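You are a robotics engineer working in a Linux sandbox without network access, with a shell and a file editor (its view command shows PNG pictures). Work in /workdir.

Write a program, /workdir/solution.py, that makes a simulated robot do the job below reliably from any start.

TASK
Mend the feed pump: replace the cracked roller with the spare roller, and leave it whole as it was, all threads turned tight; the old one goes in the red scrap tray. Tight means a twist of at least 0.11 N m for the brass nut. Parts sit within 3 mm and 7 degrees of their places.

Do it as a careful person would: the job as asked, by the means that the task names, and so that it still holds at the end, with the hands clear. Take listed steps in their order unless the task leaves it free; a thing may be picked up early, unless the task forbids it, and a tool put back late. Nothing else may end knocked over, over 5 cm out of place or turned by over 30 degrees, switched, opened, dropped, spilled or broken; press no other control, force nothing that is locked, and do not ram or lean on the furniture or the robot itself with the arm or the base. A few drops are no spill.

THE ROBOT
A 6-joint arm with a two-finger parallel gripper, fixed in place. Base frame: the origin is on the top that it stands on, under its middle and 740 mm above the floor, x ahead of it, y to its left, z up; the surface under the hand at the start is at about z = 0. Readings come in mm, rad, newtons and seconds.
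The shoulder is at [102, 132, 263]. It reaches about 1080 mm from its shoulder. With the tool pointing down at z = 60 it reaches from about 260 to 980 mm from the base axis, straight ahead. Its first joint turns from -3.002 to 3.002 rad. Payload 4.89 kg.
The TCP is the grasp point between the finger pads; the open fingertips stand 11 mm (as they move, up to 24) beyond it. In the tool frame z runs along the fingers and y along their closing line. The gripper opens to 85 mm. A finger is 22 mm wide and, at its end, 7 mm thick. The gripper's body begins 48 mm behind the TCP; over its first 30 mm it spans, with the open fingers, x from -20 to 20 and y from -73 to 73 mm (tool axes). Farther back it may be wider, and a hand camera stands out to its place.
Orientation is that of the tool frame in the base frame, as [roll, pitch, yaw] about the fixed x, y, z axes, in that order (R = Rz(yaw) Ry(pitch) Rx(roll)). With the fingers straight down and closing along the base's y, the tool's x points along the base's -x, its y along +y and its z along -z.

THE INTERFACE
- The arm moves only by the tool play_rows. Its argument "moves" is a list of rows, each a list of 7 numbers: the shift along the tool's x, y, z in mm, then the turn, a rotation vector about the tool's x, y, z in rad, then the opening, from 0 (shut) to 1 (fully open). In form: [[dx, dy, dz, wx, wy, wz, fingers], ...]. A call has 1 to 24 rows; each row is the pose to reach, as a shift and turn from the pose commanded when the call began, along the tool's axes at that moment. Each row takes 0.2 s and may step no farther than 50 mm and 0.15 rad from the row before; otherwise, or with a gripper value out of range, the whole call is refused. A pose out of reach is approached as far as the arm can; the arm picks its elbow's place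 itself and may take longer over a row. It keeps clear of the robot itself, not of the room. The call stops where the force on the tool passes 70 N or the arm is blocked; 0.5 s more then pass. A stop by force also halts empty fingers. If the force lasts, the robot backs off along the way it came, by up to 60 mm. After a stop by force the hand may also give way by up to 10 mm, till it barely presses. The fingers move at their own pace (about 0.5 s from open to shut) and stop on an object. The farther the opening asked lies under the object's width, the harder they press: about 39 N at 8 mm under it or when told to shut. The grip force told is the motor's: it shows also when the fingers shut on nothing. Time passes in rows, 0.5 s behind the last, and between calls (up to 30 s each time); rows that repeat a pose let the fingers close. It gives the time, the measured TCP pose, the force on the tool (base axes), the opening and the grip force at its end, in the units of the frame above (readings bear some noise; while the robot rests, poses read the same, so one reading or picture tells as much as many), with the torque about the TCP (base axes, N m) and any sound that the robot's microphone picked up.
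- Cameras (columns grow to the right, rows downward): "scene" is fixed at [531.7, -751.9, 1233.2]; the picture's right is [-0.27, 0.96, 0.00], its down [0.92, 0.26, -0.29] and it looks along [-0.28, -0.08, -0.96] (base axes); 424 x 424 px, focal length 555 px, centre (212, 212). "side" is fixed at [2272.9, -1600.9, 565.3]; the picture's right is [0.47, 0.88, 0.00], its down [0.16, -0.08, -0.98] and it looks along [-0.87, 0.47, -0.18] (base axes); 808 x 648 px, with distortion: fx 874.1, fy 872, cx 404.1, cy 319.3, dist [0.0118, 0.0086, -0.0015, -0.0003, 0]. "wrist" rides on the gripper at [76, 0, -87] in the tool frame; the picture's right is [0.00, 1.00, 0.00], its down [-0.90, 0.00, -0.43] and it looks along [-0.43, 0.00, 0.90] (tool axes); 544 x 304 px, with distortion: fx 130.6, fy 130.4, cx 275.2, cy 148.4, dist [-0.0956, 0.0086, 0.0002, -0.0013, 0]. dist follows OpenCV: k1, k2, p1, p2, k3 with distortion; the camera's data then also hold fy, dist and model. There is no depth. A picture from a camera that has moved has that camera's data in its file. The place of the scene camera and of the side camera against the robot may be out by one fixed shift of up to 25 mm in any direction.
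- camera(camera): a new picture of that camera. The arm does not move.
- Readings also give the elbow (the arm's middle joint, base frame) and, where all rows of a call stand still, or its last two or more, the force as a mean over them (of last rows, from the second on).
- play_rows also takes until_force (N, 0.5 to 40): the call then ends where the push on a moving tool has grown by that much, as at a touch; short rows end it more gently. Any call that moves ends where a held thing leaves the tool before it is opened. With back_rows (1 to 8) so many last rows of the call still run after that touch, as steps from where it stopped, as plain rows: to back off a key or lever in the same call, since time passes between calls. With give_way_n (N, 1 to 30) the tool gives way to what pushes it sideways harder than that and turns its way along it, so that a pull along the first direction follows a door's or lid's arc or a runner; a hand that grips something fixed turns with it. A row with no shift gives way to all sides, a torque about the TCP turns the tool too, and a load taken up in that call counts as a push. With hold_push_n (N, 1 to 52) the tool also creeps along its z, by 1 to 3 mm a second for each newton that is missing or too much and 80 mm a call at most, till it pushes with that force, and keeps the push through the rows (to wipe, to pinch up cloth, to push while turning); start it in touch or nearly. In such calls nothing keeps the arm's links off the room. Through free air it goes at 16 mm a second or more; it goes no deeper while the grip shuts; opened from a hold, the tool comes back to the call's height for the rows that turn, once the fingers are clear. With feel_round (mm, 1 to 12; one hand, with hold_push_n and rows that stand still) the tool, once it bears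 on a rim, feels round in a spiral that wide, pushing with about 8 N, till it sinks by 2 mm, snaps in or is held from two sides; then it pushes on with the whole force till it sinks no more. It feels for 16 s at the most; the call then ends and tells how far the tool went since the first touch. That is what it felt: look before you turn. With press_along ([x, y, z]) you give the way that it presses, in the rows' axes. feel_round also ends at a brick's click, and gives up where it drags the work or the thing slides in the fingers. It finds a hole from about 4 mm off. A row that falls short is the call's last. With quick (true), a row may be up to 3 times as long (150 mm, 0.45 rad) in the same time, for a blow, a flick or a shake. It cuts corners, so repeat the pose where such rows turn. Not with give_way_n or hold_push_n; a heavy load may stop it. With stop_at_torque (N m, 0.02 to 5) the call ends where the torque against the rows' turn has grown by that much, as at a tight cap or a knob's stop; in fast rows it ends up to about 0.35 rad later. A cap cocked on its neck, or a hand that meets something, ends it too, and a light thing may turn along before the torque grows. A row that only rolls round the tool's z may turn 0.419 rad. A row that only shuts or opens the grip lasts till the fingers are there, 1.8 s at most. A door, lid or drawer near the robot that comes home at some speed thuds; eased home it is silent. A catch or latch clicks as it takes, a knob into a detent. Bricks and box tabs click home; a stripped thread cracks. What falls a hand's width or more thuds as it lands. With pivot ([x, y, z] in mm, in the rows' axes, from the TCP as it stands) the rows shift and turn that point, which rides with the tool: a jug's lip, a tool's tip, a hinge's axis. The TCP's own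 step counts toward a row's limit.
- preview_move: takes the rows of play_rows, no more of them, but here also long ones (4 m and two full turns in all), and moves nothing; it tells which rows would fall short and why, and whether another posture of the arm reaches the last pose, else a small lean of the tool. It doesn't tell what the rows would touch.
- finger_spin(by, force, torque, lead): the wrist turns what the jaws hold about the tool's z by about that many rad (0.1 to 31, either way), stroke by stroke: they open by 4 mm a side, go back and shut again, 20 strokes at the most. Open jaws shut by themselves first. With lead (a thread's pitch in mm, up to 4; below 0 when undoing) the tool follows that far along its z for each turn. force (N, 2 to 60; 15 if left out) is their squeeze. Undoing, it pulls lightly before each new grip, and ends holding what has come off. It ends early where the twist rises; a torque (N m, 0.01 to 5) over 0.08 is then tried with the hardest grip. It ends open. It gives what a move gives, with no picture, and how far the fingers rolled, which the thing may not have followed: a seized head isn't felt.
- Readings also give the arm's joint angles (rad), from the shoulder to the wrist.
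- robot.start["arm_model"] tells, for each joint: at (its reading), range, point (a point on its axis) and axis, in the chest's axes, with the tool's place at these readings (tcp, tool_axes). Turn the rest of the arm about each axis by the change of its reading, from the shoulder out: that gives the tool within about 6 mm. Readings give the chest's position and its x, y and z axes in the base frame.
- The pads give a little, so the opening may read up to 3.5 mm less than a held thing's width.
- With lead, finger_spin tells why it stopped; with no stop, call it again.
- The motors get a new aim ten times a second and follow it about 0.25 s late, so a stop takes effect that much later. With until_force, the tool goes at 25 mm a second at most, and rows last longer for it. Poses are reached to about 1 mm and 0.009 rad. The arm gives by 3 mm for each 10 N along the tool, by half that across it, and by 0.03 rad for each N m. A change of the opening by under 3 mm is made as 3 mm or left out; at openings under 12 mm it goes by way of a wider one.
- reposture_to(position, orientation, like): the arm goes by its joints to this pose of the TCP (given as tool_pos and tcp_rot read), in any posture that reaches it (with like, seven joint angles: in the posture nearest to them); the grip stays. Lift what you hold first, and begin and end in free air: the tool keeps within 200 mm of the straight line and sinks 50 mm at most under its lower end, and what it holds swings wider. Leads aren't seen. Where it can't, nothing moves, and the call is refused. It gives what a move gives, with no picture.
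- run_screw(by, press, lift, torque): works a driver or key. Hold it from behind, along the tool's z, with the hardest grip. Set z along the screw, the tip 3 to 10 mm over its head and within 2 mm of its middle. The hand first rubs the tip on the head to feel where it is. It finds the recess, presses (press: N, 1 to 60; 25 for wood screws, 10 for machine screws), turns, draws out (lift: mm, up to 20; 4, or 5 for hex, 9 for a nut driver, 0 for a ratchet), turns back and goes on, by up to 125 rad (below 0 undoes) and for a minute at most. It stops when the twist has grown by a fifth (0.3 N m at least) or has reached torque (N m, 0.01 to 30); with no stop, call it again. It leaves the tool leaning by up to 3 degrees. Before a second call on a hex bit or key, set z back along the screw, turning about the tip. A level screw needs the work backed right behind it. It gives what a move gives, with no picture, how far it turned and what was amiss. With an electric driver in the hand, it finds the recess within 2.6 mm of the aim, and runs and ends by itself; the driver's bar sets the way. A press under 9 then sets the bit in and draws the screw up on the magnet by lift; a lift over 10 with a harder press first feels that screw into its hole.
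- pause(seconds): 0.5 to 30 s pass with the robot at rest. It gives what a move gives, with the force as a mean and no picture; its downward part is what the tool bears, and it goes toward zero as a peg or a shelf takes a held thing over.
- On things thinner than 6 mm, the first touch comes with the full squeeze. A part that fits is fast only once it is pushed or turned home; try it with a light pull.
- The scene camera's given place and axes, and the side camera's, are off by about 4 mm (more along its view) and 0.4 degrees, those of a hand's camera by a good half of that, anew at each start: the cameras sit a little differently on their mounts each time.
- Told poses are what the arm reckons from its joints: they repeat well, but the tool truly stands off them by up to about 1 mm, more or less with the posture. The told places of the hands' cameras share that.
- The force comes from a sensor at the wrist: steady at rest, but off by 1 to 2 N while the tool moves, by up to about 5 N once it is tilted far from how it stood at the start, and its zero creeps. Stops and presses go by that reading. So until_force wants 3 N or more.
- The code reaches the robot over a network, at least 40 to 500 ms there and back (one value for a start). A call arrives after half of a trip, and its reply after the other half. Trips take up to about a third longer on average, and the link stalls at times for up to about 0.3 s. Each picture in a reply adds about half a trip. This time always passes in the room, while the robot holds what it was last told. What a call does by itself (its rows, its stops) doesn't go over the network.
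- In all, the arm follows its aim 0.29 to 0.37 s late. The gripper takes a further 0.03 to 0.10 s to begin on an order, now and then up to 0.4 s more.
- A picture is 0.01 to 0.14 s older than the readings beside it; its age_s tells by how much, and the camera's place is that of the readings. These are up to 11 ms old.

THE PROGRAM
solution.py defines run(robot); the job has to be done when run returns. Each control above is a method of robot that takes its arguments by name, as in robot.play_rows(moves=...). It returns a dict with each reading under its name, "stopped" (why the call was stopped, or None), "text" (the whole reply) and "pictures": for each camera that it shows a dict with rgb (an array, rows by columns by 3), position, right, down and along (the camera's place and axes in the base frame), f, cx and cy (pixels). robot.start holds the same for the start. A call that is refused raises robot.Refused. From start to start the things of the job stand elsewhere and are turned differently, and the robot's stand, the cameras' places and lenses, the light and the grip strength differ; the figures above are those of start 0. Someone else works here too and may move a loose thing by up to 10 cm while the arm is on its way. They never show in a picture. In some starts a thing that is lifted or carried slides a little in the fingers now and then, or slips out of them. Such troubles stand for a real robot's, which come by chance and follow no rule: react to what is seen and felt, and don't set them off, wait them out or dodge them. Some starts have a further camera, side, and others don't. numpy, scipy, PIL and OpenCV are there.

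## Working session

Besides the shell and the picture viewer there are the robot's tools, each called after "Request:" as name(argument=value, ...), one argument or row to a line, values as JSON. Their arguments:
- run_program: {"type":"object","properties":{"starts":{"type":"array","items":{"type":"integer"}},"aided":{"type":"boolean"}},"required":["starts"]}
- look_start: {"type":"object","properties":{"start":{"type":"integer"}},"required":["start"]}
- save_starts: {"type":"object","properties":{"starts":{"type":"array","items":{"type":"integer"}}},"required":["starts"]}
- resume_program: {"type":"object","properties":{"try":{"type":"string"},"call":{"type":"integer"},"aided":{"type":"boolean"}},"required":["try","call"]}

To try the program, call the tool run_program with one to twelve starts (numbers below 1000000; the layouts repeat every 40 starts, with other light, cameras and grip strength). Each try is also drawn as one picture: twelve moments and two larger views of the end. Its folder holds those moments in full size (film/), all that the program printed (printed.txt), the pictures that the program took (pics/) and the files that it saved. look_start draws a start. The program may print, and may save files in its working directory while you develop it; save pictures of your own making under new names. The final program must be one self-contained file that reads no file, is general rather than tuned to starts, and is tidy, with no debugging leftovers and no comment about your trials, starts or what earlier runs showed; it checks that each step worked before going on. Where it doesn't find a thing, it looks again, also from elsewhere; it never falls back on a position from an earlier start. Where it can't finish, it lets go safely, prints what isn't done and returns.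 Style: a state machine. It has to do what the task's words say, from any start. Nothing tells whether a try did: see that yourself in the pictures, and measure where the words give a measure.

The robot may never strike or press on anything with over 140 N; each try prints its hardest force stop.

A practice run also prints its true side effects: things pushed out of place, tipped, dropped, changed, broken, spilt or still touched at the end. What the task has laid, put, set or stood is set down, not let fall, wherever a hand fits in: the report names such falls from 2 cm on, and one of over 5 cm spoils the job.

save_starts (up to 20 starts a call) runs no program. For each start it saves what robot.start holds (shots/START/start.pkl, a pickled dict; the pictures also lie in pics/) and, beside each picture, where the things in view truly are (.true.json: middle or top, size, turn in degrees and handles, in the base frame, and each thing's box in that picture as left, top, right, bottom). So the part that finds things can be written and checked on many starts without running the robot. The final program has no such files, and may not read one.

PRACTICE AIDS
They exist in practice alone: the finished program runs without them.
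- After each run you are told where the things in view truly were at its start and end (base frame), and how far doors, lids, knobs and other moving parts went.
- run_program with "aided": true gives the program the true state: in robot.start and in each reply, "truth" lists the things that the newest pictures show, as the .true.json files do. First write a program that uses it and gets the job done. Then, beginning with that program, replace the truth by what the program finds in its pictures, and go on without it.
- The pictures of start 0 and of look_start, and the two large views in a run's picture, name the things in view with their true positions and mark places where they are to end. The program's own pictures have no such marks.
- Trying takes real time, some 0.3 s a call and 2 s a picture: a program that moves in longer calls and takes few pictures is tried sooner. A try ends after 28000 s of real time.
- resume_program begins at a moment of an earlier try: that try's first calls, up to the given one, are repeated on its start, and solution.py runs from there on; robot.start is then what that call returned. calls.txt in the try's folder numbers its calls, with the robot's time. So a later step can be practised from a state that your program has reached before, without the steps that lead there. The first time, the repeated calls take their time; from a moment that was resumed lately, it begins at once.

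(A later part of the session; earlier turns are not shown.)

View /tmp/a.png

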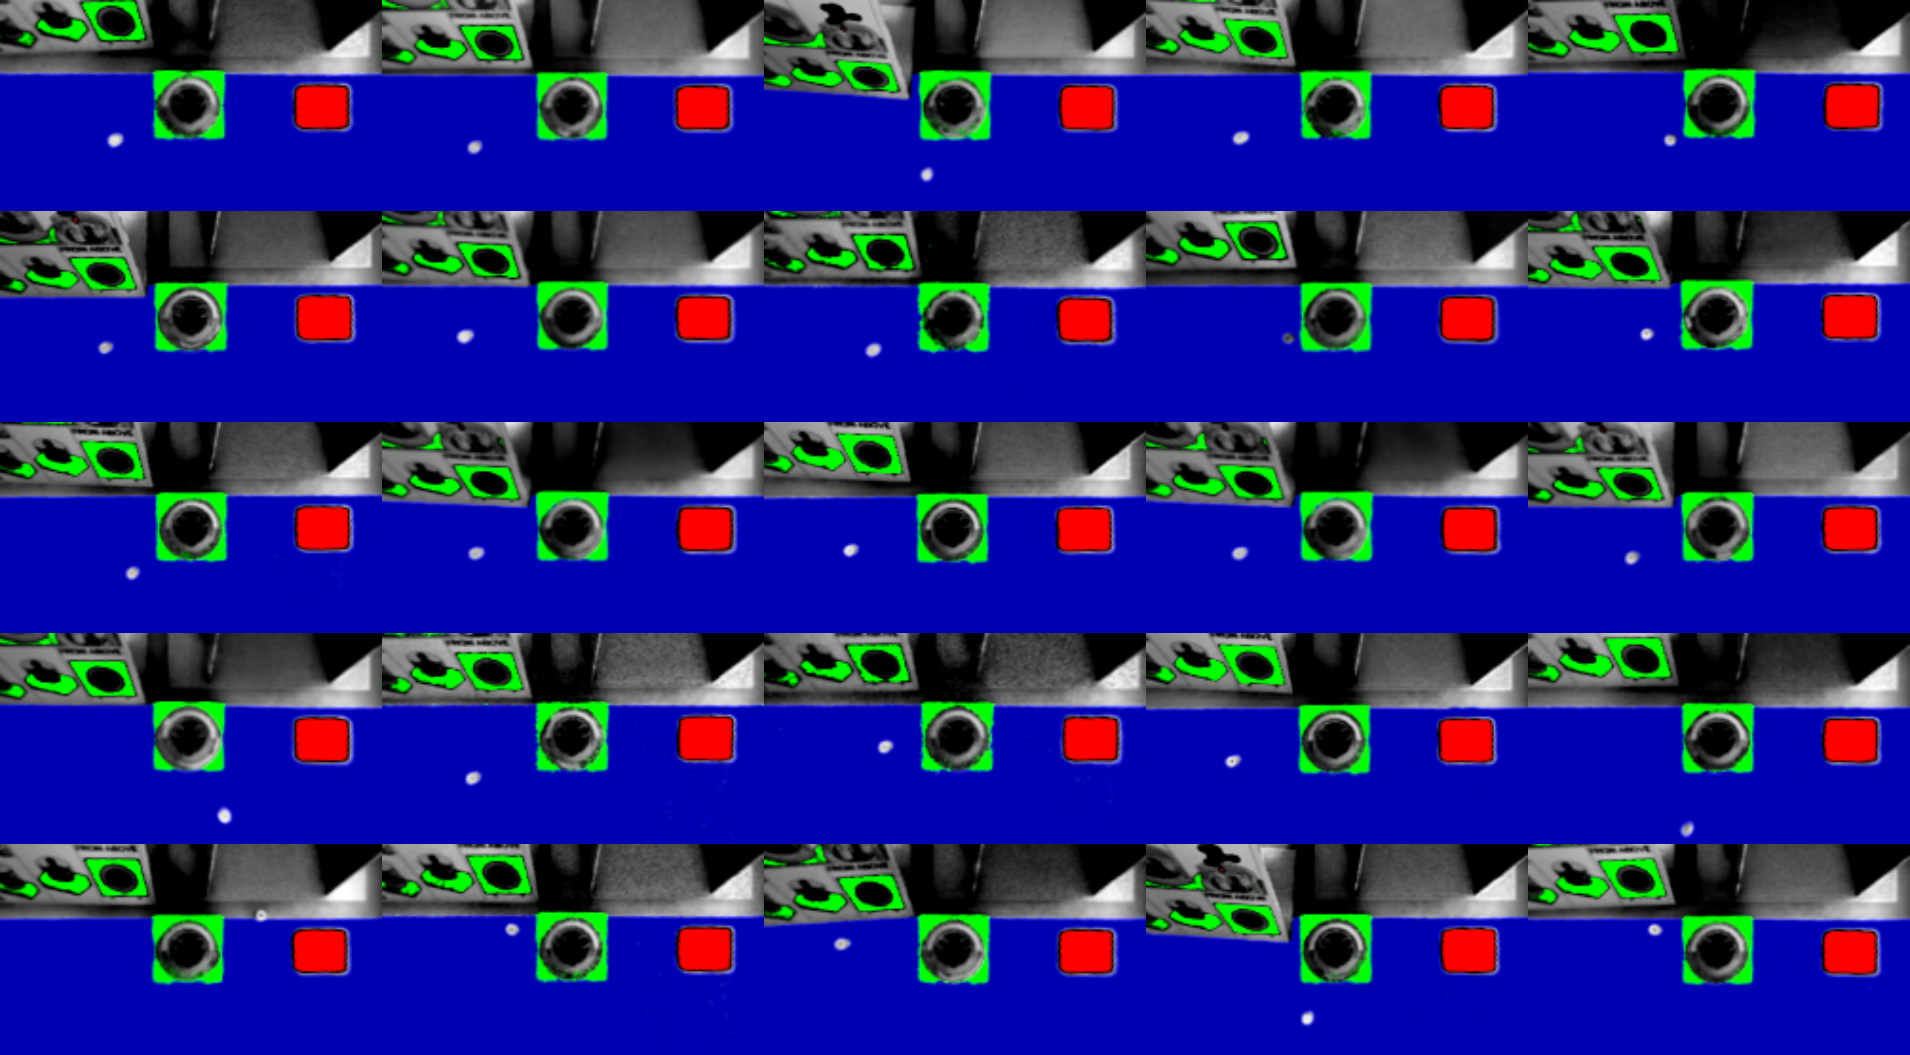

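```bash
cd /workdir; ls -la . dev; cat dev/p1.py
```

```text
.:
total 48
drwxr-xr-x  8 agent agent  4096 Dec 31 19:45 .
drwxr-xr-x 22 root  root   4096 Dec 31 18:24 ..
drwxr-xr-x  2 agent agent  4096 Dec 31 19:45 __pycache__
drwxr-xr-x  2 agent agent  4096 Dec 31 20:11 dev
drwxr-xr-x  2 agent agent  4096 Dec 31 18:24 pics
drwxr-xr-x 37 agent agent  4096 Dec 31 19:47 runs
drwxr-xr-x 42 agent agent  4096 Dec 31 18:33 shots
-rw-r--r--  1 agent agent 15254 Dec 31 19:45 solution.py
drwxr-xr-x  3 agent agent  4096 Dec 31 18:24 start0

dev:
total 120
drwxr-xr-x 2 agent agent  4096 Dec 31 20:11 .
drwxr-xr-x 8 agent agent  4096 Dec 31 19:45 ..
-rw-r--r-- 1 agent agent  1168 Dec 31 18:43 cam.py
-rw-r--r-- 1 agent agent   945 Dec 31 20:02 data.py
-rw-r--r-- 1 agent agent   758 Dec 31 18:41 e1.py
-rw-r--r-- 1 agent agent  1380 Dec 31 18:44 e2.py
-rw-r--r-- 1 agent agent  1589 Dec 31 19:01 e3.py
-rw-r--r-- 1 agent agent   585 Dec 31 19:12 e4.py
-rw-r--r-- 1 agent agent  5812 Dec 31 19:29 e5.py
-rw-r--r-- 1 agent agent  7080 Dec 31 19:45 e6.py
-rw-r--r-- 1 agent agent   706 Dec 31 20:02 ev.py
-rw-r--r-- 1 agent agent  2586 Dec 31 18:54 lib.py
-rw-r--r-- 1 agent agent  2508 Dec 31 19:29 logged.py
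-rw-r--r-- 1 agent agent   655 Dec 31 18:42 m.py
-rw-r--r-- 1 agent agent   408 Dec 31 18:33 mont.py
-rw-r--r-- 1 agent agent  5719 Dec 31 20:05 motion.py
-rw-r--r-- 1 agent agent 15266 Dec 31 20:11 p1.py
-rw-r--r-- 1 agent agent   606 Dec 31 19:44 t.py
-rw-r--r-- 1 agent agent  3804 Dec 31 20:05 v1.py
-rw-r--r-- 1 agent agent  1570 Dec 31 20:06 v2.py
-rw-r--r-- 1 agent agent  1534 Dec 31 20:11 v3.py
-rw-r--r-- 1 agent agent 10371 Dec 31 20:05 vision.py
"""Mend the feed pump: swap its cracked roller for the spare one.

The job is a state machine (Job). Parts are found in the wrist camera's pictures by fitting
their outlines, every way of the arm is checked against a model of the bench, and every contact
is made under a force limit. Lengths are in mm, angles in rad, forces in N, in the base frame.
"""
import itertools
from collections import namedtuple
from enum import Enum

import cv2
import numpy as np
from scipy.optimize import least_squares
from scipy.spatial.transform import Rotation

UP = np.array([0.0, 0.0, 1.0])
QUARTER = np.pi / 2


class Trouble(Exception):
    """A step did not work out."""


def wrap(angle, period=2 * np.pi):
    return (angle + period / 2) % period - period / 2


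def ramp(value, low, high):
    return np.clip((value - low) / (high - low), 0, 1)


def about_z(angle):
    c, s = np.cos(angle), np.sin(angle)
    return np.array([[c, -s, 0], [s, c, 0], [0, 0, 1]])


def about_y(angle):
    c, s = np.cos(angle), np.sin(angle)
    return np.array([[c, 0, s], [0, 1, 0], [-s, 0, c]])


def level(point, z=0.0):
    return np.array([point[0], point[1], z])


def apart(a, b):
    return np.hypot(a[0] - b[0], a[1] - b[1])


def circle(count):
    angle = np.linspace(0, 2 * np.pi, count, endpoint=False)
    return np.column_stack([np.cos(angle), np.sin(angle), 0 * angle])


class Place(namedtuple("Place", "point yaw lying", defaults=(0.0, False))):
    """Where a thing is. One that lies on its side has its axis along the yaw."""

    @property
    def axes(self):
        return about_z(self.yaw) @ about_y(QUARTER * self.lying)

    def to_base(self, points):
        return self.point + np.asarray(points, float) @ self.axes.T

    def to_own(self, points):
        return (points - self.point) @ self.axes


# ---------------------------------------------------------------------------- the pump's parts

Drum = namedtuple("Drum", "x y low high radius hole")

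# A part is located by the middle of its first drum, by which it is gripped. rest and seat are
# that point's height on the mat and in the pump; the fingertips go down to tips above it.
# A shape repeats after a turn by symmetry (0: it is round). spread and under give the bulk.
Part = namedtuple("Part", "name colour drums symmetry rest seat tips spread opening")

THIRD = 2 * np.pi / 3
PINS = np.array([about_z(k * THIRD) @ [0, -23, 0] for k in range(3)])
ROLLER = Drum(0, 0, -10, 10, 9, 4.2)
RINGS = tuple(Drum(x, y, -8, -1, 7.5, 3.5) for x, y, _ in PINS)

COVER = Part("cover", "black", (Drum(0, 0, -7.5, 7.5, 12, 0),), 0, 78.5, 133.5, -4, 52, 42)
NUT = Part("brass nut", "brass", (Drum(0, 0, -6.5, 6.5, 11, 3.2),), 0, 6.5, 110.5, -4.3, 11, 32)
RETAINER = Part("retainer", "orange", (Drum(0, 0, -8, 8, 11, 3.5), *RINGS), THIRD, 8, 95, 1.5, 31, 32)
CRACKED = Part("cracked roller", "brown", (ROLLER,), 0, 10, 77, -4, 9, 29)
SPARE = Part("spare roller", "white", (ROLLER,), 0, 10, 77, -4, 9, 29)

BODY_HALF, BODY_TOP = np.array([65.0, 60.0]), 54.0
TRAY_HALF, TRAY_TOP, TRAY_FLOOR = np.array([50.0, 43.0]), 22.0, 4.0
STUD_TOP, PIN_TOP, PITCH = 114.0, 95.0, 1.0


def rollers_on(pins):
    """The sound rollers on these pins of the rotor, as one shape to look for."""
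    drums = tuple(ROLLER._replace(x=PINS[k, 0], y=PINS[k, 1]) for k in pins)
    return SPARE._replace(name="rotor", symmetry=2 * np.pi, drums=drums)


def outline(part, place, eye):
    """Edge points, their tangents and surface points that the eye sees, from the part's middle."""
    eye, radial = place.to_own(eye), circle(28)
    along = np.cross(UP, radial)
    edges, tangents, surface = [], [], []
    for drum in part.drums:
        centre = np.array([drum.x, drum.y, 0.0])
        rim = centre + drum.radius * radial
        facing = ((eye - rim) * radial).sum(1) > 0
        for z, cap_seen in ((drum.high, eye[2] > drum.high), (drum.low, eye[2] < drum.low)):
            edges.append(rim[facing | cap_seen] + z * UP)
            tangents.append(along[facing | cap_seen])
            if cap_seen:
                surface.append(centre + (drum.radius + drum.hole) / 2 * radial[::2] + z * UP)
            if cap_seen and drum.hole:
                edges.append(centre + drum.hole * radial[::2] + z * UP)
                tangents.append(along[::2])
        flanks = facing != np.roll(facing, 1)
        for z in np.linspace(drum.low, drum.high, 7)[1:-1]:
            edges.append(rim[flanks] + z * UP)
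            tangents.append(np.tile(UP, (flanks.sum(), 1)))
            if place.lying:
                surface.append(rim[np.roll(facing, 3) & np.roll(facing, -3)][::2] + z * UP)
    edges, tangents, surface = np.vstack(edges), np.vstack(tangents), np.vstack(surface)
    seen, back = in_sight(part, edges, eye), place.axes.T
    return edges[seen] @ back, tangents[seen] @ back, surface[in_sight(part, surface, eye)] @ back


def in_sight(part, points, eye):
    """Which points no other drum of the part hides."""
    sight = (eye - points) / np.linalg.norm(eye - points, axis=1)[:, None]
    trail = points + np.arange(0, 30, 2.0)[:, None, None] * sight
    hidden = np.zeros(len(points), bool)
    for drum in part.drums:
        away = np.hypot(trail[..., 0] - drum.x, trail[..., 1] - drum.y) - drum.radius
        hidden |= (away[0] > 0.5) & ((away < -0.5) & (trail[..., 2] < drum.high)).any(0)
    return ~hidden


# ---------------------------------------------------------------------------- pictures

MAT_TINT = np.array([-0.20, 0.14])  # log(red / green) and log(blue / green) of the mat
NO_CORRECTION = np.zeros(6)


class Camera:
    """Where a picture was taken from; mount (a shift and a turn) corrects the told place."""

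    def __init__(self, picture, mount):
        told = np.column_stack([picture["right"], picture["down"], picture["along"]])
        self.axes = told @ Rotation.from_rotvec(mount[3:]).as_matrix()
        self.eye = picture["position"] + told @ mount[:3]
        self.focal = np.array([picture["f"], picture.get("fy", picture["f"])])
        self.centre = np.array([picture["cx"], picture["cy"]])
        self.distortion = picture.get("dist", np.zeros(5))

    def project(self, points):
        x, y, z = np.moveaxis((points - self.eye) @ self.axes, -1, 0)
        z = np.maximum(z, 0.2 * np.hypot(x, y) + 1e-6)
        x, y = x / z, y / z
        k1, k2, p1, p2, k3 = self.distortion
        r2 = x * x + y * y
        gain = 1 + r2 * (k1 + r2 * (k2 + r2 * k3))
        bent = [x * gain + 2 * p1 * x * y + p2 * (r2 + 2 * x * x),
                y * gain + p1 * (r2 + 2 * y * y) + 2 * p2 * x * y]
        return np.stack(bent, -1) * self.focal + self.centre

    def normals(self, points, tangents):
        step = self.project(points + 0.1 * tangents) - self.project(points)
        return step[:, ::-1] * [1, -1] / (np.linalg.norm(step, axis=1)[:, None] + 1e-9)


def lookup(image, pixels):
    rows = pixels.reshape(-1, pixels.shape[-2], 2).astype(np.float32)
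    return cv2.remap(image, rows, None, cv2.INTER_LINEAR).reshape(pixels.shape[:-1] + image.shape[2:])


class View(Camera):
    """A picture with its edges, and its colours balanced against the mat."""

    ZOOM = 2

    def __init__(self, picture, mount=NO_CORRECTION):
        super().__init__(picture, mount)
        self.picture = picture
        rgb = cv2.GaussianBlur(picture["rgb"].astype(np.float32), (0, 0), 0.6)
        logs = np.log(rgb + 6)
        tint, light = logs[..., ::2] - logs[..., 1:2], logs.mean(2)
        mat_tint, mat_light = MAT_TINT, np.percentile(light, 80)
        for spread in (0.16, 0.08, 0.06):
            mat = (np.linalg.norm(tint - mat_tint, axis=2) < spread) & (light > np.median(light))
            if mat.sum() > 200:
                mat_tint, mat_light = np.median(tint[mat], axis=0), np.median(light[mat])
        self.tint, self.light = tint - mat_tint + MAT_TINT, light - mat_light
        fine = cv2.resize(rgb, None, fx=self.ZOOM, fy=self.ZOOM, interpolation=cv2.INTER_CUBIC)
        du, dv = (cv2.Scharr(fine, -1, *order) * self.ZOOM / 32 for order in ((1, 0), (0, 1)))
        self.slopes = np.dstack([(du * du - dv * dv).mean(2), 2 * (du * dv).mean(2)])

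    def likeness(self, colour):
        """For each pixel, from 0 to 1, how well it has this colour."""
        red, blue = self.tint[..., 0], self.tint[..., 1]
        strength, hue = np.hypot(red, blue), np.degrees(np.arctan2(blue, red))

        def hued(middle, width, least):
            return ramp(abs(wrap(hue - middle, 360)), width, width / 2) * ramp(strength, least / 2, least)

        return {
            "mat": lambda: hued(140, 36, 0.16),
            "teal": lambda: hued(183, 30, 0.14) * ramp(self.light, 0.0, -0.15),
            "red": lambda: hued(0, 26, 0.6),
            "brass": lambda: hued(-75, 22, 0.45),
            "orange": lambda: hued(-45, 24, 0.36),
            "brown": lambda: hued(-45, 34, 0.24),
            "white": lambda: ramp(strength, 0.22, 0.1) * ramp(self.light, -0.6, 0.3),
            "black": lambda: ramp(strength, 0.22, 0.1) * ramp(self.light, -0.35, -0.7),
        }[colour]().astype(np.float32)

    def colour_at(self, colour, points):
        return lookup(self.likeness(colour), self.project(points))

    def edge(self, pixels, normals):
        """Strength of the edges that run across the normals."""
        slopes = lookup(self.slopes, (pixels + 0.5) * self.ZOOM - 0.5)
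        u, v = normals[:, 0], normals[:, 1]
        return np.sqrt(np.maximum(slopes[..., 0] * (u * u - v * v) + slopes[..., 1] * 2 * u * v, 0))


# ---------------------------------------------------------------------------- finding things

LEVEL, PLUMB = np.eye(3)[:2], np.eye(3)[2:]


class Sighting(namedtuple("Sighting", "place edge colour")):
    """A fitted place, and how far the picture bears out the outline and the colour there."""

    score = property(lambda self: self.edge * self.colour)
    sure = property(lambda self: self.edge > 0.17 and self.colour > 0.4)


def match(view, part, guess, reach, swing=0.0, ways=LEVEL):
    """Fit the part within reach (along ways) and swing (in yaw) of a guess."""
    likeness = view.likeness(part.colour)
    steps = np.arange(-reach, reach + 0.5)
    points = guess.point + np.array(list(itertools.product(steps, repeat=len(ways))))[:, None] @ ways
    trials = []
    for yaw in guess.yaw + np.linspace(-swing, swing, 2 * int(np.ceil(swing / 0.1)) + 1):
        edges, tangents, surface = outline(part, guess._replace(yaw=yaw), view.eye)
        strength = view.edge(view.project(points + edges), view.normals(guess.point + edges, tangents))
        score = (strength / (strength + 6)).mean(1)
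        score += 0.5 * lookup(likeness, view.project(points + surface)).mean(1)
        trials.append((score.max(), guess._replace(point=points[score.argmax(), 0], yaw=yaw)))
    place, edge = refine(view, part, max(trials, key=lambda trial: trial[0])[1], ways, swing > 0)
    surface = place.point + outline(part, place, view.eye)[2]
    return Sighting(place, edge, lookup(likeness, view.project(surface)).mean())


def refine(view, part, place, ways, turning):
    """Draw the part's outline onto the nearest edges; also tells how much of it they bear out."""
    span, lever = np.linspace(-1.5, 1.5, 31), 20.0
    for _ in range(4):
        edges, tangents, _ = outline(part, place, view.eye)
        points = place.point + edges
        pixels, normals = view.project(points), view.normals(points, tangents)
        profile = view.edge(pixels + span[:, None, None] * normals, normals)
        miss, strength = span[profile.argmax(0)], profile.max(0)
        weight = strength / (strength + 8) * (abs(miss) < span[-1]) / (1 + (miss / 0.6) ** 2)
        motions = [*ways, np.cross(UP, edges) / lever * turning]
        effect = np.array([((view.project(points + m) - pixels) * normals).sum(1) for m in motions])
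        step = np.linalg.solve(effect * weight @ effect.T + 0.05 * np.eye(len(effect)), effect * weight @ miss)
        place = place._replace(point=place.point + step[:-1] @ ways, yaw=place.yaw + step[-1] / lever)
    return place, weight.mean()


def match_loose(view, part, point, floor, reach):
    """Fit a part that rests on a floor, turned in any way, upright or on its side."""
    seen = [match(view, part, Place(level(point, floor + part.rest)), reach, part.symmetry / 2)]
    if part.spread == part.drums[0].radius:
        lying = match(view, part, Place(level(point, floor + part.spread), 0.0, True), reach, QUARTER)
        seen.append(lying._replace(edge=0.9 * lying.edge))
    return max(seen, key=lambda sighting: sighting.score)


def grid(frame, half, z, step):
    """Points of a level plane round a place, as the rows and columns of a map."""
    x, y = np.meshgrid(*(np.arange(-size, size + step / 2, step) for size in half))
    return Place(level(frame.point, z), frame.yaw).to_base(np.dstack([x, y, 0 * x]))


def mean_within(image, radius):
    size = 2 * int(round(radius)) + 1
    disc = cv2.getStructuringElement(cv2.MORPH_ELLIPSE, (size, size)).astype(np.float32)
    return cv2.filter2D(image, -1, disc / disc.sum())


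def peaks(score, points, distance, least):
    """The points of a map where its score is highest far and near, best first."""
    top = (score >= cv2.dilate(score, np.ones((distance, distance)))) & (score > least)
    return points[top][np.argsort(-score[top])]


def spot_pump(view):
    """Rough places of a teal body with mat round it, anywhere in the arm's reach; best first."""
    points = grid(Place(np.zeros(3)), (1000, 1000), BODY_TOP, 5)
    teal, mat = view.colour_at("teal", points), view.colour_at("mat", points)
    score = (mean_within(teal, 16) - mean_within(teal, 34)) * mean_within(mat, 34)
    return peaks(score, points, 41, 0.02)


def find_box(view, colour, near, half, z, reach):
    """The level rectangle of this colour and half size, its long side along x, or None."""
    points = grid(Place(near), (reach, reach), z, 2)
    mask = (mean_within(view.colour_at(colour, points), 1) > 0.4).astype(np.uint8)
    mask = cv2.morphologyEx(mask, cv2.MORPH_CLOSE, np.ones((5, 5)))
    boxes = []
    for contour in cv2.findContours(mask, cv2.RETR_EXTERNAL, cv2.CHAIN_APPROX_SIMPLE)[0]:
        (column, row), size, angle = cv2.minAreaRect(contour)
        misfit = abs(np.sort(size)[::-1] - half).max()
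        centre = level(points[0, 0]) + [2 * column, 2 * row, 0]
        boxes.append((misfit, Place(centre, np.radians(angle) + QUARTER * (size[0] < size[1]))))
    misfit, box = min(boxes, key=lambda found: found[0], default=(np.inf, None))
    return box if misfit < 0.3 * half[0] else None


def solve_mount(sightings, height):
    """The wrist camera's mount from pictures of one point of known height: (picture, pixel, point)."""
    def misses(values):
        mount, point = values[:6], values[6:]
        seen = [(Camera(picture, mount).project(point) - pixel) / 0.25 for picture, pixel, _ in sightings]
        return np.concatenate([*seen, mount[:3] / 3.0, mount[3:] / 0.006, [(point[2] - height) / 0.6]])

    start = np.append(NO_CORRECTION, np.mean([point for _, _, point in sightings], axis=0))
    result = least_squares(misses, start, loss="soft_l1", x_scale="jac")
    return result.x[:6], 0.25 * np.median(abs(result.fun[:2 * len(sightings)]))
```

```bash
cd /workdir; cat dev/motion.py; cat /tmp/k.py; cat dev/logged.py; cat dev/e6.py
```

```text
import itertools
from collections import namedtuple

import cv2
import numpy as np
from scipy.optimize import least_squares
from scipy.spatial.transform import Rotation

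UP = np.array([0.0, 0.0, 1.0])
SHOULDER = np.array([60.0, 0.0, 263.0])
FULL_OPENING = 85.0
TIP = 24.0
WRIST_ROLL = 2.8


class Trouble(Exception):
    """A step did not work out."""


def wrap(angle, period=2 * np.pi):
    return (angle + period / 2) % period - period / 2


def turned(points, angle):
    """Points turned about the vertical."""
    return Rotation.from_rotvec(angle * UP).apply(points)


def axes(pose):
    """Tool axes of a pose (x, y, z, yaw, tilt). Yaw is the side that the camera is on."""
    return Rotation.from_euler("ZXY", [pose[3], np.pi, pose[4]]).as_matrix()


def heading(point):
    """Angle of the arm's first joint when its wrist stands over the point."""
    x, y = point[:2] - SHOULDER[:2]
    return np.arctan2(y, x) - np.arcsin(min(1.0, 133.7 / np.hypot(x, y)))


def tool_pose(point, yaw, tilt=0.0):
    """A pose whose yaw is counted from the middle of the wrist's range."""
    middle = heading(point) + np.pi
    return np.array([*point, middle + wrap(yaw - middle), tilt])


def raised(pose, by):
    return pose + [0, 0, by, 0, 0]


def at_height(pose, z):
    return raised(pose, z - pose[2])


def line(start, end, step):
    count = int(np.ceil(max(np.linalg.norm(end[:3] - start[:3]) / step,
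                            np.linalg.norm(end[3:] - start[3:]) / 0.12, 1)))
    return list(np.linspace(start, end, count + 1)[1:])


class Arm:
    """Turns poses in the base frame into the robot's relative rows."""

    def __init__(self, robot):
        self.robot = robot
        self.reading = robot.start
        self.opening = min(self.width, FULL_OPENING)
        self.adopt_reading()

    position = property(lambda self: np.array(self.reading["tool_pos"], float))
    rotation = property(lambda self: Rotation.from_euler("xyz", self.reading["tcp_rot"]).as_matrix())
    width = property(lambda self: self.reading["width"])
    roll = property(lambda self: self.reading["joint angles"][-1])
    force = property(lambda self: np.array(self.reading.get("mean force", self.reading["force"]), float))

    def adopt_reading(self):
        """Take the measured pose for the commanded one."""
        self.aim, self.aim_axes = self.position, self.rotation
        side = np.cross(self.aim_axes[:, 1], -UP)
        tilt = np.arctan2(self.aim_axes[:, 2] @ side, -self.aim_axes[2, 2])
        self.pose = tool_pose(self.aim, np.arctan2(side[1], side[0]), tilt)

    def send(self, rows, **options):
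        moves = [[*map(float, row), self.opening / FULL_OPENING] for row in rows]
        self.reading = self.robot.play_rows(moves=moves, **options)
        return self.reading["stopped"]

    def follow(self, poses, **options):
        """Play poses; tells why the robot stopped early, or None."""
        for first in range(0, len(poses), 24):
            batch = poses[first:first + 24]
            stopped = self.send([[*(self.aim_axes.T @ (pose[:3] - self.aim)),
                                  *Rotation.from_matrix(self.aim_axes.T @ axes(pose)).as_rotvec()]
                                 for pose in batch], **options)
            if stopped:
                self.adopt_reading()
                return stopped
            self.pose = np.array(batch[-1])
            self.aim, self.aim_axes = self.pose[:3], axes(self.pose)
        return None

    def move(self, goal, step=45.0):
        """Go straight through free air."""
        stopped = self.follow(line(self.pose, goal, step))
        if stopped or np.linalg.norm(self.position - goal[:3]) > 6:
            self.adopt_reading()
            raise Trouble(f"the arm did not arrive ({stopped or 'out of reach'})")

    def align(self, goal, tolerance=0.35):
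        """Come down onto a pose, always the same way round, until the joints' play is cancelled."""
        across = np.append(turned([0, 3.0, 0], heading(goal)), [0.02, 0])
        path = [raised(goal + across, 8), raised(goal, 8), raised(goal, 8), raised(goal, 4), goal, goal]
        for _ in range(4):
            stopped = self.follow(line(self.pose, path[0], 30) + path[1:])
            if stopped:
                raise Trouble(f"the arm did not arrive ({stopped})")
            lean = Rotation.from_matrix(axes(goal).T @ self.rotation).magnitude()
            if np.linalg.norm(self.position[:2] - goal[:2]) < tolerance and lean < 0.007:
                break
            self.adopt_reading()

    def lower(self, z, force, step=1.5):
        """Go down to a height; tells whether something was touched before that."""
        start, goal = self.pose, at_height(self.pose, z)
        touched = self.follow(line(start, goal, step), until_force=force)
        if touched:
            self.pose = at_height(goal, self.position[2])
            self.aim, self.aim_axes = self.pose[:3], axes(self.pose)
        return touched

    def grip(self, opening):
        self.opening = opening
        self.send([[0] * 6] * 2)
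        return self.width

    def twist(self, angle, advance=0.0, step=0.4, **options):
        """Roll about the tool's axis (clockwise from above) while advancing along it."""
        count = int(np.ceil(abs(angle) / step)) or 1
        rows = [[0, 0, advance * k / count, 0, 0, angle * k / count] for k in range(1, count + 1)]
        before = self.roll
        stopped = self.send(rows + rows[-1:], **options)
        share = np.clip((self.roll - before) / angle, 0, 1) if stopped else 1.0
        self.pose = self.pose - np.array([0, 0, advance, angle, 0]) * share
        self.aim, self.aim_axes = self.pose[:3], axes(self.pose)
        return stopped
import sys;sys.path.insert(0,'dev')
from lib import *
import json,glob
UP=np.array([0,0,1.])
def links(p,R):
    base=np.array([60,0,263.]); w3=p-242*R[:,2]; v=w3-base
    phi=np.arctan2(v[1],v[0])-np.arcsin(133.7/np.hypot(v[0],v[1]))
    e=np.array([np.cos(phi),np.sin(phi),0]); n=np.cross(UP,e)
    a=np.cross(n,R[:,2]); a/=np.linalg.norm(a)
    w2=w3+100*a; w1=w2-127*n; s=base+6.7*n; d=w1-s; L=np.linalg.norm(d)
    if L>814: return None
    t=(L*L+425**2-392**2)/(2*L); el=s+d/L*t+np.cross(d/L,n)*np.sqrt(425**2-t*t)
    return el,w1,w2,w3,n,a,np.arctan2(np.cross(a,R[:,0])@R[:,2],a@R[:,0]),L
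def spheres(p,R,w):
    k=links(p,R)
    if k is None: return None
    el,w1,w2,w3,n,a,j7,L=k
    if abs(j7)>2.9: return None
    seg=lambda A,B,r,m:np.column_stack([np.linspace(A,B,m),np.full(m,r)])
    arm=np.vstack([seg(el,w1,40,25),seg(el,el+131*n,56,4),seg(w1-20*n,w2+20*n,41,8),seg(w2+20*a,w3,41,7),seg(w3,p-85*R[:,2],40,8)])
    H=[[76,0,-95,24],[50,0,-105,20],[0,0,-65,22]]
    for s in(-1,1):
        H+=[[x,s*(w/2+4),z,6] for x in(-6,6) for z in(18,6,-6)]+[[0,s*(w/2+14),-22,17],[0,s*(w/4+36),-42,19],[0,s*52,-64,22]]
    H=np.array(H,float); H[:,:3]=H[:,:3]@R.T+p
    return np.vstack([arm,H])
def prism(Q,x0,x1,poly):
    poly=np.array(poly,float); q=Q[:,1:3]; d=np.full(len(Q),1e9); inside=np.ones(len(Q),bool)
    for a,b in zip(poly,np.roll(poly,-1,0)):
        t=np.clip((q-a)@(b-a)/((b-a)@(b-a)),0,1); d=np.minimum(d,np.linalg.norm(q-a-t[:,None]*(b-a),axis=1))
        inside&=(b-a)[0]*(q-a)[:,1]-(b-a)[1]*(q-a)[:,0]<=0
    dx=np.maximum(x0-Q[:,0],Q[:,0]-x1); d=np.where(inside,-d,d)
    return np.hypot(np.maximum(d,0),np.maximum(dx,0))+np.minimum(np.maximum(d,dx),0)
def clear(p,R,w,c,yaw):
    S=spheres(p,R,w)
    if S is None: return -999,0
    Q=Rot.from_euler('z',-yaw).apply(S[:,:3]-c)
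    D=[prism(Q,-45,375,[(100,0),(159,265),(293,0)]),prism(Q,-515,-60,[(38,0),(172,265),(240,265),(297,0)]),prism(Q,-65,65,[(-76,0),(-60,55),(60,55),(60,0)]),
       np.hypot(np.maximum(np.hypot(Q[:,0],Q[:,1])-47,0),np.maximum(Q[:,2]-100,0))]
    D=[(d-S[:,3]).min() for d in D]
    return min(D),int(np.argmin(D))
if __name__=='__main__':
  for s in range(40):
    T={x['name']:x for x in json.load(open(f'shots/{s}/pics/000_scene.true.json'))['things']}
    c=np.array(T['pump cover']['centre']);c[2]=0;yaw=np.radians(T['pump cover']['yaw'])
    W=lambda x,y,z: c+Rot.from_euler('z',yaw).apply([x,y,z])
    sp=np.array(T['spare roller']['centre']); sp[2]=11
    out=[]
    for tl in ([0],range(-30,31,5)):
        best=max((min(15,clear(sp-23*down(yaw+np.radians(y),np.radians(t))[:,2],down(yaw+np.radians(y),np.radians(t)),30,c,yaw)[0])-.01*abs(t)-.001*abs(y-90),y,t) for y in range(-90,270,10) for t in tl)
        out.append((round(best[0]),*best[1:]))
    R0=down(yaw+np.pi/2)
    f=lambda *a:int(clear(W(*a),R0,30,c,yaw)[0])
    print(s,np.round(Rot.from_euler('z',-yaw).apply(sp-c)[:2]),out,'tray',f(270,-5,35),f(250,-20,35),'park',[f(x,y,26) for x,y in((-150,-60),(-120,-100),(0,-120),(120,-100),(150,-60))])

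import json as _json
class Logged:
    """practice only: traces all calls"""
    def __init__(s, robot):
        s._r = robot; s.start = robot.start; s.Refused = robot.Refused; s.n = 0; s.tag = ''; s.last = robot.start
        s.truth = {x['name']: x for x in robot.start.get('truth', [])}
        s.f = open('trace.txt', 'w'); s.g = open('shots.jsonl', 'w')
    def note(s, *a):
        s.f.write('   # ' + ' '.join(str(np.round(x, 2).tolist()) if isinstance(x, (np.ndarray, float, np.floating)) else str(x) for x in a) + '\n'); s.f.flush()
    def __getattr__(s, name):
        fn = getattr(s._r, name)
        def call(**kw):
            r = fn(**kw); s.n += 1
            now = {x['name']: x for x in r.get('truth', [])}
            s.truth.update(now)
            if 'tool_pos' in r: s.last = r
            if name == 'camera':
                s.g.write(_json.dumps(dict(n=s.n, tag=s.tag, cam=kw['camera'], truth=list(now.values()), tool_pos=list(s.last['tool_pos']), tcp_rot=list(s.last['tcp_rot']), width=s.last['width']), default=lambda o: np.asarray(o).tolist()) + '\n'); s.g.flush()
                s.f.write(f'{s.n} PIC {s.tag}\n')
            elif 'tool_pos' in r:
                o = {k: v for k, v in kw.items() if k != 'moves'}
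                near = ''
                R = Rotation.from_euler('xyz', r['tcp_rot']).as_matrix()
                for k in ('pump cover', 'brass nut', 'roller retainer', 'cracked roller', 'spare roller'):
                    if k in now and 'centre' in now[k]:
                        q = R.T @ (np.array(now[k]['centre']) - r['tool_pos'])
                        if np.hypot(q[0], q[1]) < 12 and abs(q[2]) < (62 if k == 'pump cover' else 30): near += f" {k.split()[0 if 'roller' in k[5:] else 1][:3]}{np.round(q,1).tolist()}y{now[k]['yaw']:.0f}t{now[k].get('tilt')}"
                snd = r.get('sound') or r.get('sounds') or ''
                s.f.write(f"{s.n} {name[:4]}{len(kw.get('moves', []))} {o or ''} t{r['time_s']:.0f} p{list(r['tool_pos'])} F{list(r.get('mean force', r['force']))} Tz{r['wrist_torque'][2]} w{r['width']} J{r['joint angles'][-1]}{near} {snd} {(r['stopped'] or '')[:90]}\n")
                extra = set(r) - {'stopped','text','time_s','tool_pos','tcp_rot','force','wrist_torque','width','grip_force','joint angles','elbow','mean force','pictures','truth','chest position','chest axes'}
                if extra: s.f.write('      ' + str({k: r[k] for k in extra}) + '\n')
            s.f.flush()
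            return r
        return call

def run(robot):
    robot=Logged(robot); A=Arm(robot); T=robot.truth; note=robot.note
    def snap(tag): robot.tag=tag; robot.camera(camera='wrist')
    def xy(n): return np.array([*T[n]['centre'][:2],0.])
    yaw=np.radians(T['pump cover']['yaw']); c=xy('pump cover')
    def P(x,y,z,turn=0,o=None): return tool_pose((c if o is None else o)+turned([x,y,z],yaw),yaw+np.pi/2+turn)
    def travel(goal,h):
        A.move(at_height(A.pose,max(h,A.pose[2]))); A.move(at_height(goal,max(h,goal[2]))); A.move(goal)
    def grasp(o,z,opening,tag,name=None):
        A.grip(opening); A.move(P(0,0,z+30,o=o)); snap(tag+' hover')
        if name and np.linalg.norm(xy(name)-o)>9:
            note('MOVED',name,xy(name)-o); o=xy(name)+(turned([0,5,0],yaw) if 'ret' in name else 0); A.move(raised(A.pose,60)); A.move(P(0,0,z+90,o=o)); A.move(P(0,0,z+30,o=o)); snap(tag+' hover')
        A.align(P(0,0,z+18,o=o)); A.lower(z,5,step=3); A.grip(0); snap(tag+' grasped')
    def park(o,z,h,opening,tag):
        travel(P(0,0,z+12,o=o),h); snap(tag+' low'); A.lower(z-5,3); A.grip(opening); A.move(raised(A.pose,35)); snap(tag+' parked')
    rng=np.random.default_rng(int(abs(A.position).sum()*10)); mag=rng.uniform(0.5,2.6)
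    def off(tag):
        a=rng.uniform(0,6.28); note('offset',tag,mag,a); return np.array([np.cos(a),np.sin(a),0,0,0])*mag
    def reach(p):
        v=p[:2]-[60,0]; lim=905 if p[2]<130 else 885
        q=p.copy(); q[:2]=[60,0]+v*min(1,lim/np.linalg.norm(v)); return q
    travel(P(0,-60,340),340); A.grip(45); snap('high')
    sp=turned(xy('spare roller')-c,-yaw)
    side=1 if sp[0]<0 else -1
    spots=[np.array(q+(0,),float) for q in ((-150,-60),(-120,-120),(-200,-90),(120,-120),(150,-60),(210,-100),(-260,-70),(-40,-150),(40,-150),(-130,-180),(130,-180))]
    spots=[q for q in spots if np.linalg.norm((c+turned(q,yaw))[:2]-[60,0])<890]
    cov=max(spots,key=lambda q:min(np.linalg.norm(q-sp),260)-0.1*np.linalg.norm(q)-100*(abs(q[0])<140))
    spots+=[np.array(q+(0,),float) for q in ((-110,-70),(-200,-30),(-260,-30),(-180,-120),(-60,-115),(110,-70))]
    rest=[q for q in spots if np.linalg.norm(q-sp)>55 and np.linalg.norm(q-cov)>170]
    nut=rest[0]; ret=[q for q in rest if np.linalg.norm(q-nut)>60][0]
    cov,nut,ret=[c+turned(q,yaw) for q in (cov,nut,ret)]
    A.move(P(0,-76,190)); snap('knob top'); A.move(P(0,0,190))
    grasp(c,153,42,'cover')
    A.move(raised(A.pose,12),step=2); note('cover pulled'); A.move(at_height(A.pose,230),step=15); snap('cover held')
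    park(cov,98.7,230,45,'cover'); travel(reach(P(0,-76,190,o=cov)),190); snap('cover top')
    travel(P(0,-76,150),200); snap('head top')
    c=np.mean([xy('brass nut')],0)
    A.move(P(0,0,160)); snap('cal0')
    for a in (-2.0,4.0): A.twist(a); snap('cal')
    A.twist(-2.0)
    A.grip(31); A.align(P(0,0,147)); A.twist(WRIST_ROLL-A.roll); A.lower(129.5,5,step=3)
    for k in range(9):
        A.grip(0); A.twist(-2*WRIST_ROLL,-0.89); z=A.pose[2]
        if k>=4:
            f0=A.force[2]; A.follow([at_height(A.pose,z+3)]*4); note('pull',k,A.force[2]-f0)
            if A.force[2]-f0>-2.0: break
            A.follow([at_height(A.pose,z)]*2)
        A.grip(31); A.twist(2*WRIST_ROLL)
    A.move(raised(A.pose,16),step=4); A.twist(-A.roll); A.move(P(0,0,170)); snap('nut held')
    park(nut,26,170,34,'nut'); travel(reach(P(0,-76,70,o=nut)),70); snap('nut top')
    travel(P(0,-76,140),170); snap('ret top'); A.move(P(0,0,150))
    grasp(c,120.5,32,'ret'); A.move(at_height(A.pose,160),step=6); snap('ret held')
    park(ret,33.2,170,34,'ret'); travel(reach(P(0,-76,70,o=ret)),70); snap('ret top mat')
    travel(P(0,-86,115),170); snap('rollers top'); A.move(P(0,-76,150)); A.move(P(0,-23,150))
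    pin=xy('cracked roller')
    grasp(pin,97,29,'old'); A.move(at_height(A.pose,150),step=6); snap('old held')
    tray=np.array([*T['red scrap tray inside']['top'][:2],0.])
    travel(P(-20,-15,150,o=tray),160); snap('tray')
    park(tray+turned([-15,-10,0],yaw),34,150,29,'old')
    s=xy('spare roller'); travel(reach(P(0,-76,170,o=s)),170); snap('spare high')
    s=xy('spare roller'); A.move(P(0,0,170,o=s)); A.move(P(0,0,80,o=s))
    grasp(xy('spare roller'),30,36,'spare','spare roller'); A.move(at_height(A.pose,160),step=20); snap('spare held')
    travel(P(0,-86,125),160); snap('pins top'); A.move(P(0,-86,150))
    def inhand(n):
        d=xy(n)-A.position; d[2]=0; return d
    snap('x'); A.move(P(0,0,150,o=pin)); snap('spare over')
    d=inhand('spare roller'); note('inhand',d)
    A.align(P(0,0,131,o=pin)+off('spare')); snap('spare aligned')
    t=A.lower(94,20); note('spare in',t,A.position); snap('spare seated'); A.grip(29); A.move(at_height(A.pose,150),step=15); snap('spare left')
    A.move(P(0,-76,150)); A.move(P(0,-86,115)); snap('rollers top2')
    travel(P(0,0,80,o=xy('roller retainer')*0+ret),170)
    grasp(ret,33.4,34,'ret2','roller retainer'); A.move(at_height(A.pose,170),step=20); snap('ret2 held')
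    A.move(P(0,0,170)); snap('ret2 over'); c=xy('spare roller')+turned([0,23,0],yaw); A.align(P(0,0,153,turn=np.radians(2*mag))+off('ret')); snap('ret2 aligned')
    t=A.lower(117,20); note('ret in',t,A.position); snap('ret2 seated'); A.grip(32); A.move(at_height(A.pose,160),step=15); snap('ret2 left')
    A.move(P(0,-76,140)); snap('ret top2'); c=xy('spare roller')+turned([0,23,0],yaw)
    travel(P(0,0,80,o=nut),170)
    grasp(nut,26.5,34,'nut2','brass nut'); A.move(at_height(A.pose,170),step=20); snap('nut2 held')
    A.move(P(0,0,170)); snap('nut2 over'); A.align(P(0,0,146)+off('nut')); snap('nut2 aligned')
    A.twist(-WRIST_ROLL-A.roll)
    t=A.lower(128,6,step=1); note('nut in',t,A.position)
    A.follow([raised(A.pose,-1.2)]*3)
    for k in range(10):
        t=A.twist(2*WRIST_ROLL,0.89,step=0.4 if k<5 else 0.25,stop_at_torque=0.06); note('stroke',k,t)
        if t: break
        if k==0:
            z=A.pose[2]; A.follow([at_height(A.pose,z+3.5)]*4); A.follow([at_height(A.pose,z)]*3)
        A.grip(31); A.twist(-2*WRIST_ROLL); A.grip(0)
    r=robot.finger_spin(by=3,force=30,torque=0.16,lead=1); A.reading=r; A.adopt_reading(); A.opening=A.width
    A.twist(-A.roll); A.grip(0)
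    for k in range(int(mag*8)):
        A.twist(0.03); r=robot.pause(seconds=0.5); note('ramp',k,r['wrist_torque'][2],r['joint angles'][-1],T['brass nut']['yaw'],T['spare roller']['yaw'],r['text'].split('chest axes')[1][60:200].replace('\n',' '))
    A.grip(31)
    A.move(raised(A.pose,30),step=10); A.twist(-A.roll); A.move(P(0,0,160)); snap('nut on'); A.move(P(0,-76,150)); snap('head top2'); c=xy('brass nut')
    travel(P(0,0,140,o=cov),190)
    grasp(cov,99,42,'cover2','pump cover'); A.move(at_height(A.pose,230),step=15); snap('cover2 held')
    A.move(P(0,0,230)); snap('cover2 over'); A.move(P(0,0,205),step=10); A.align(P(0,0,195)+off('cover')); snap('cover2 aligned')
    t=A.lower(165,5,step=4); t=A.lower(150,5); note('cover touch',t,A.position)
    t=A.lower(138,35,step=1); note('cover press',t,A.position)
    A.grip(42); A.move(at_height(A.pose,190),step=10); snap('cover on'); A.move(P(0,-60,300)); snap('end')
    print('finished')
```

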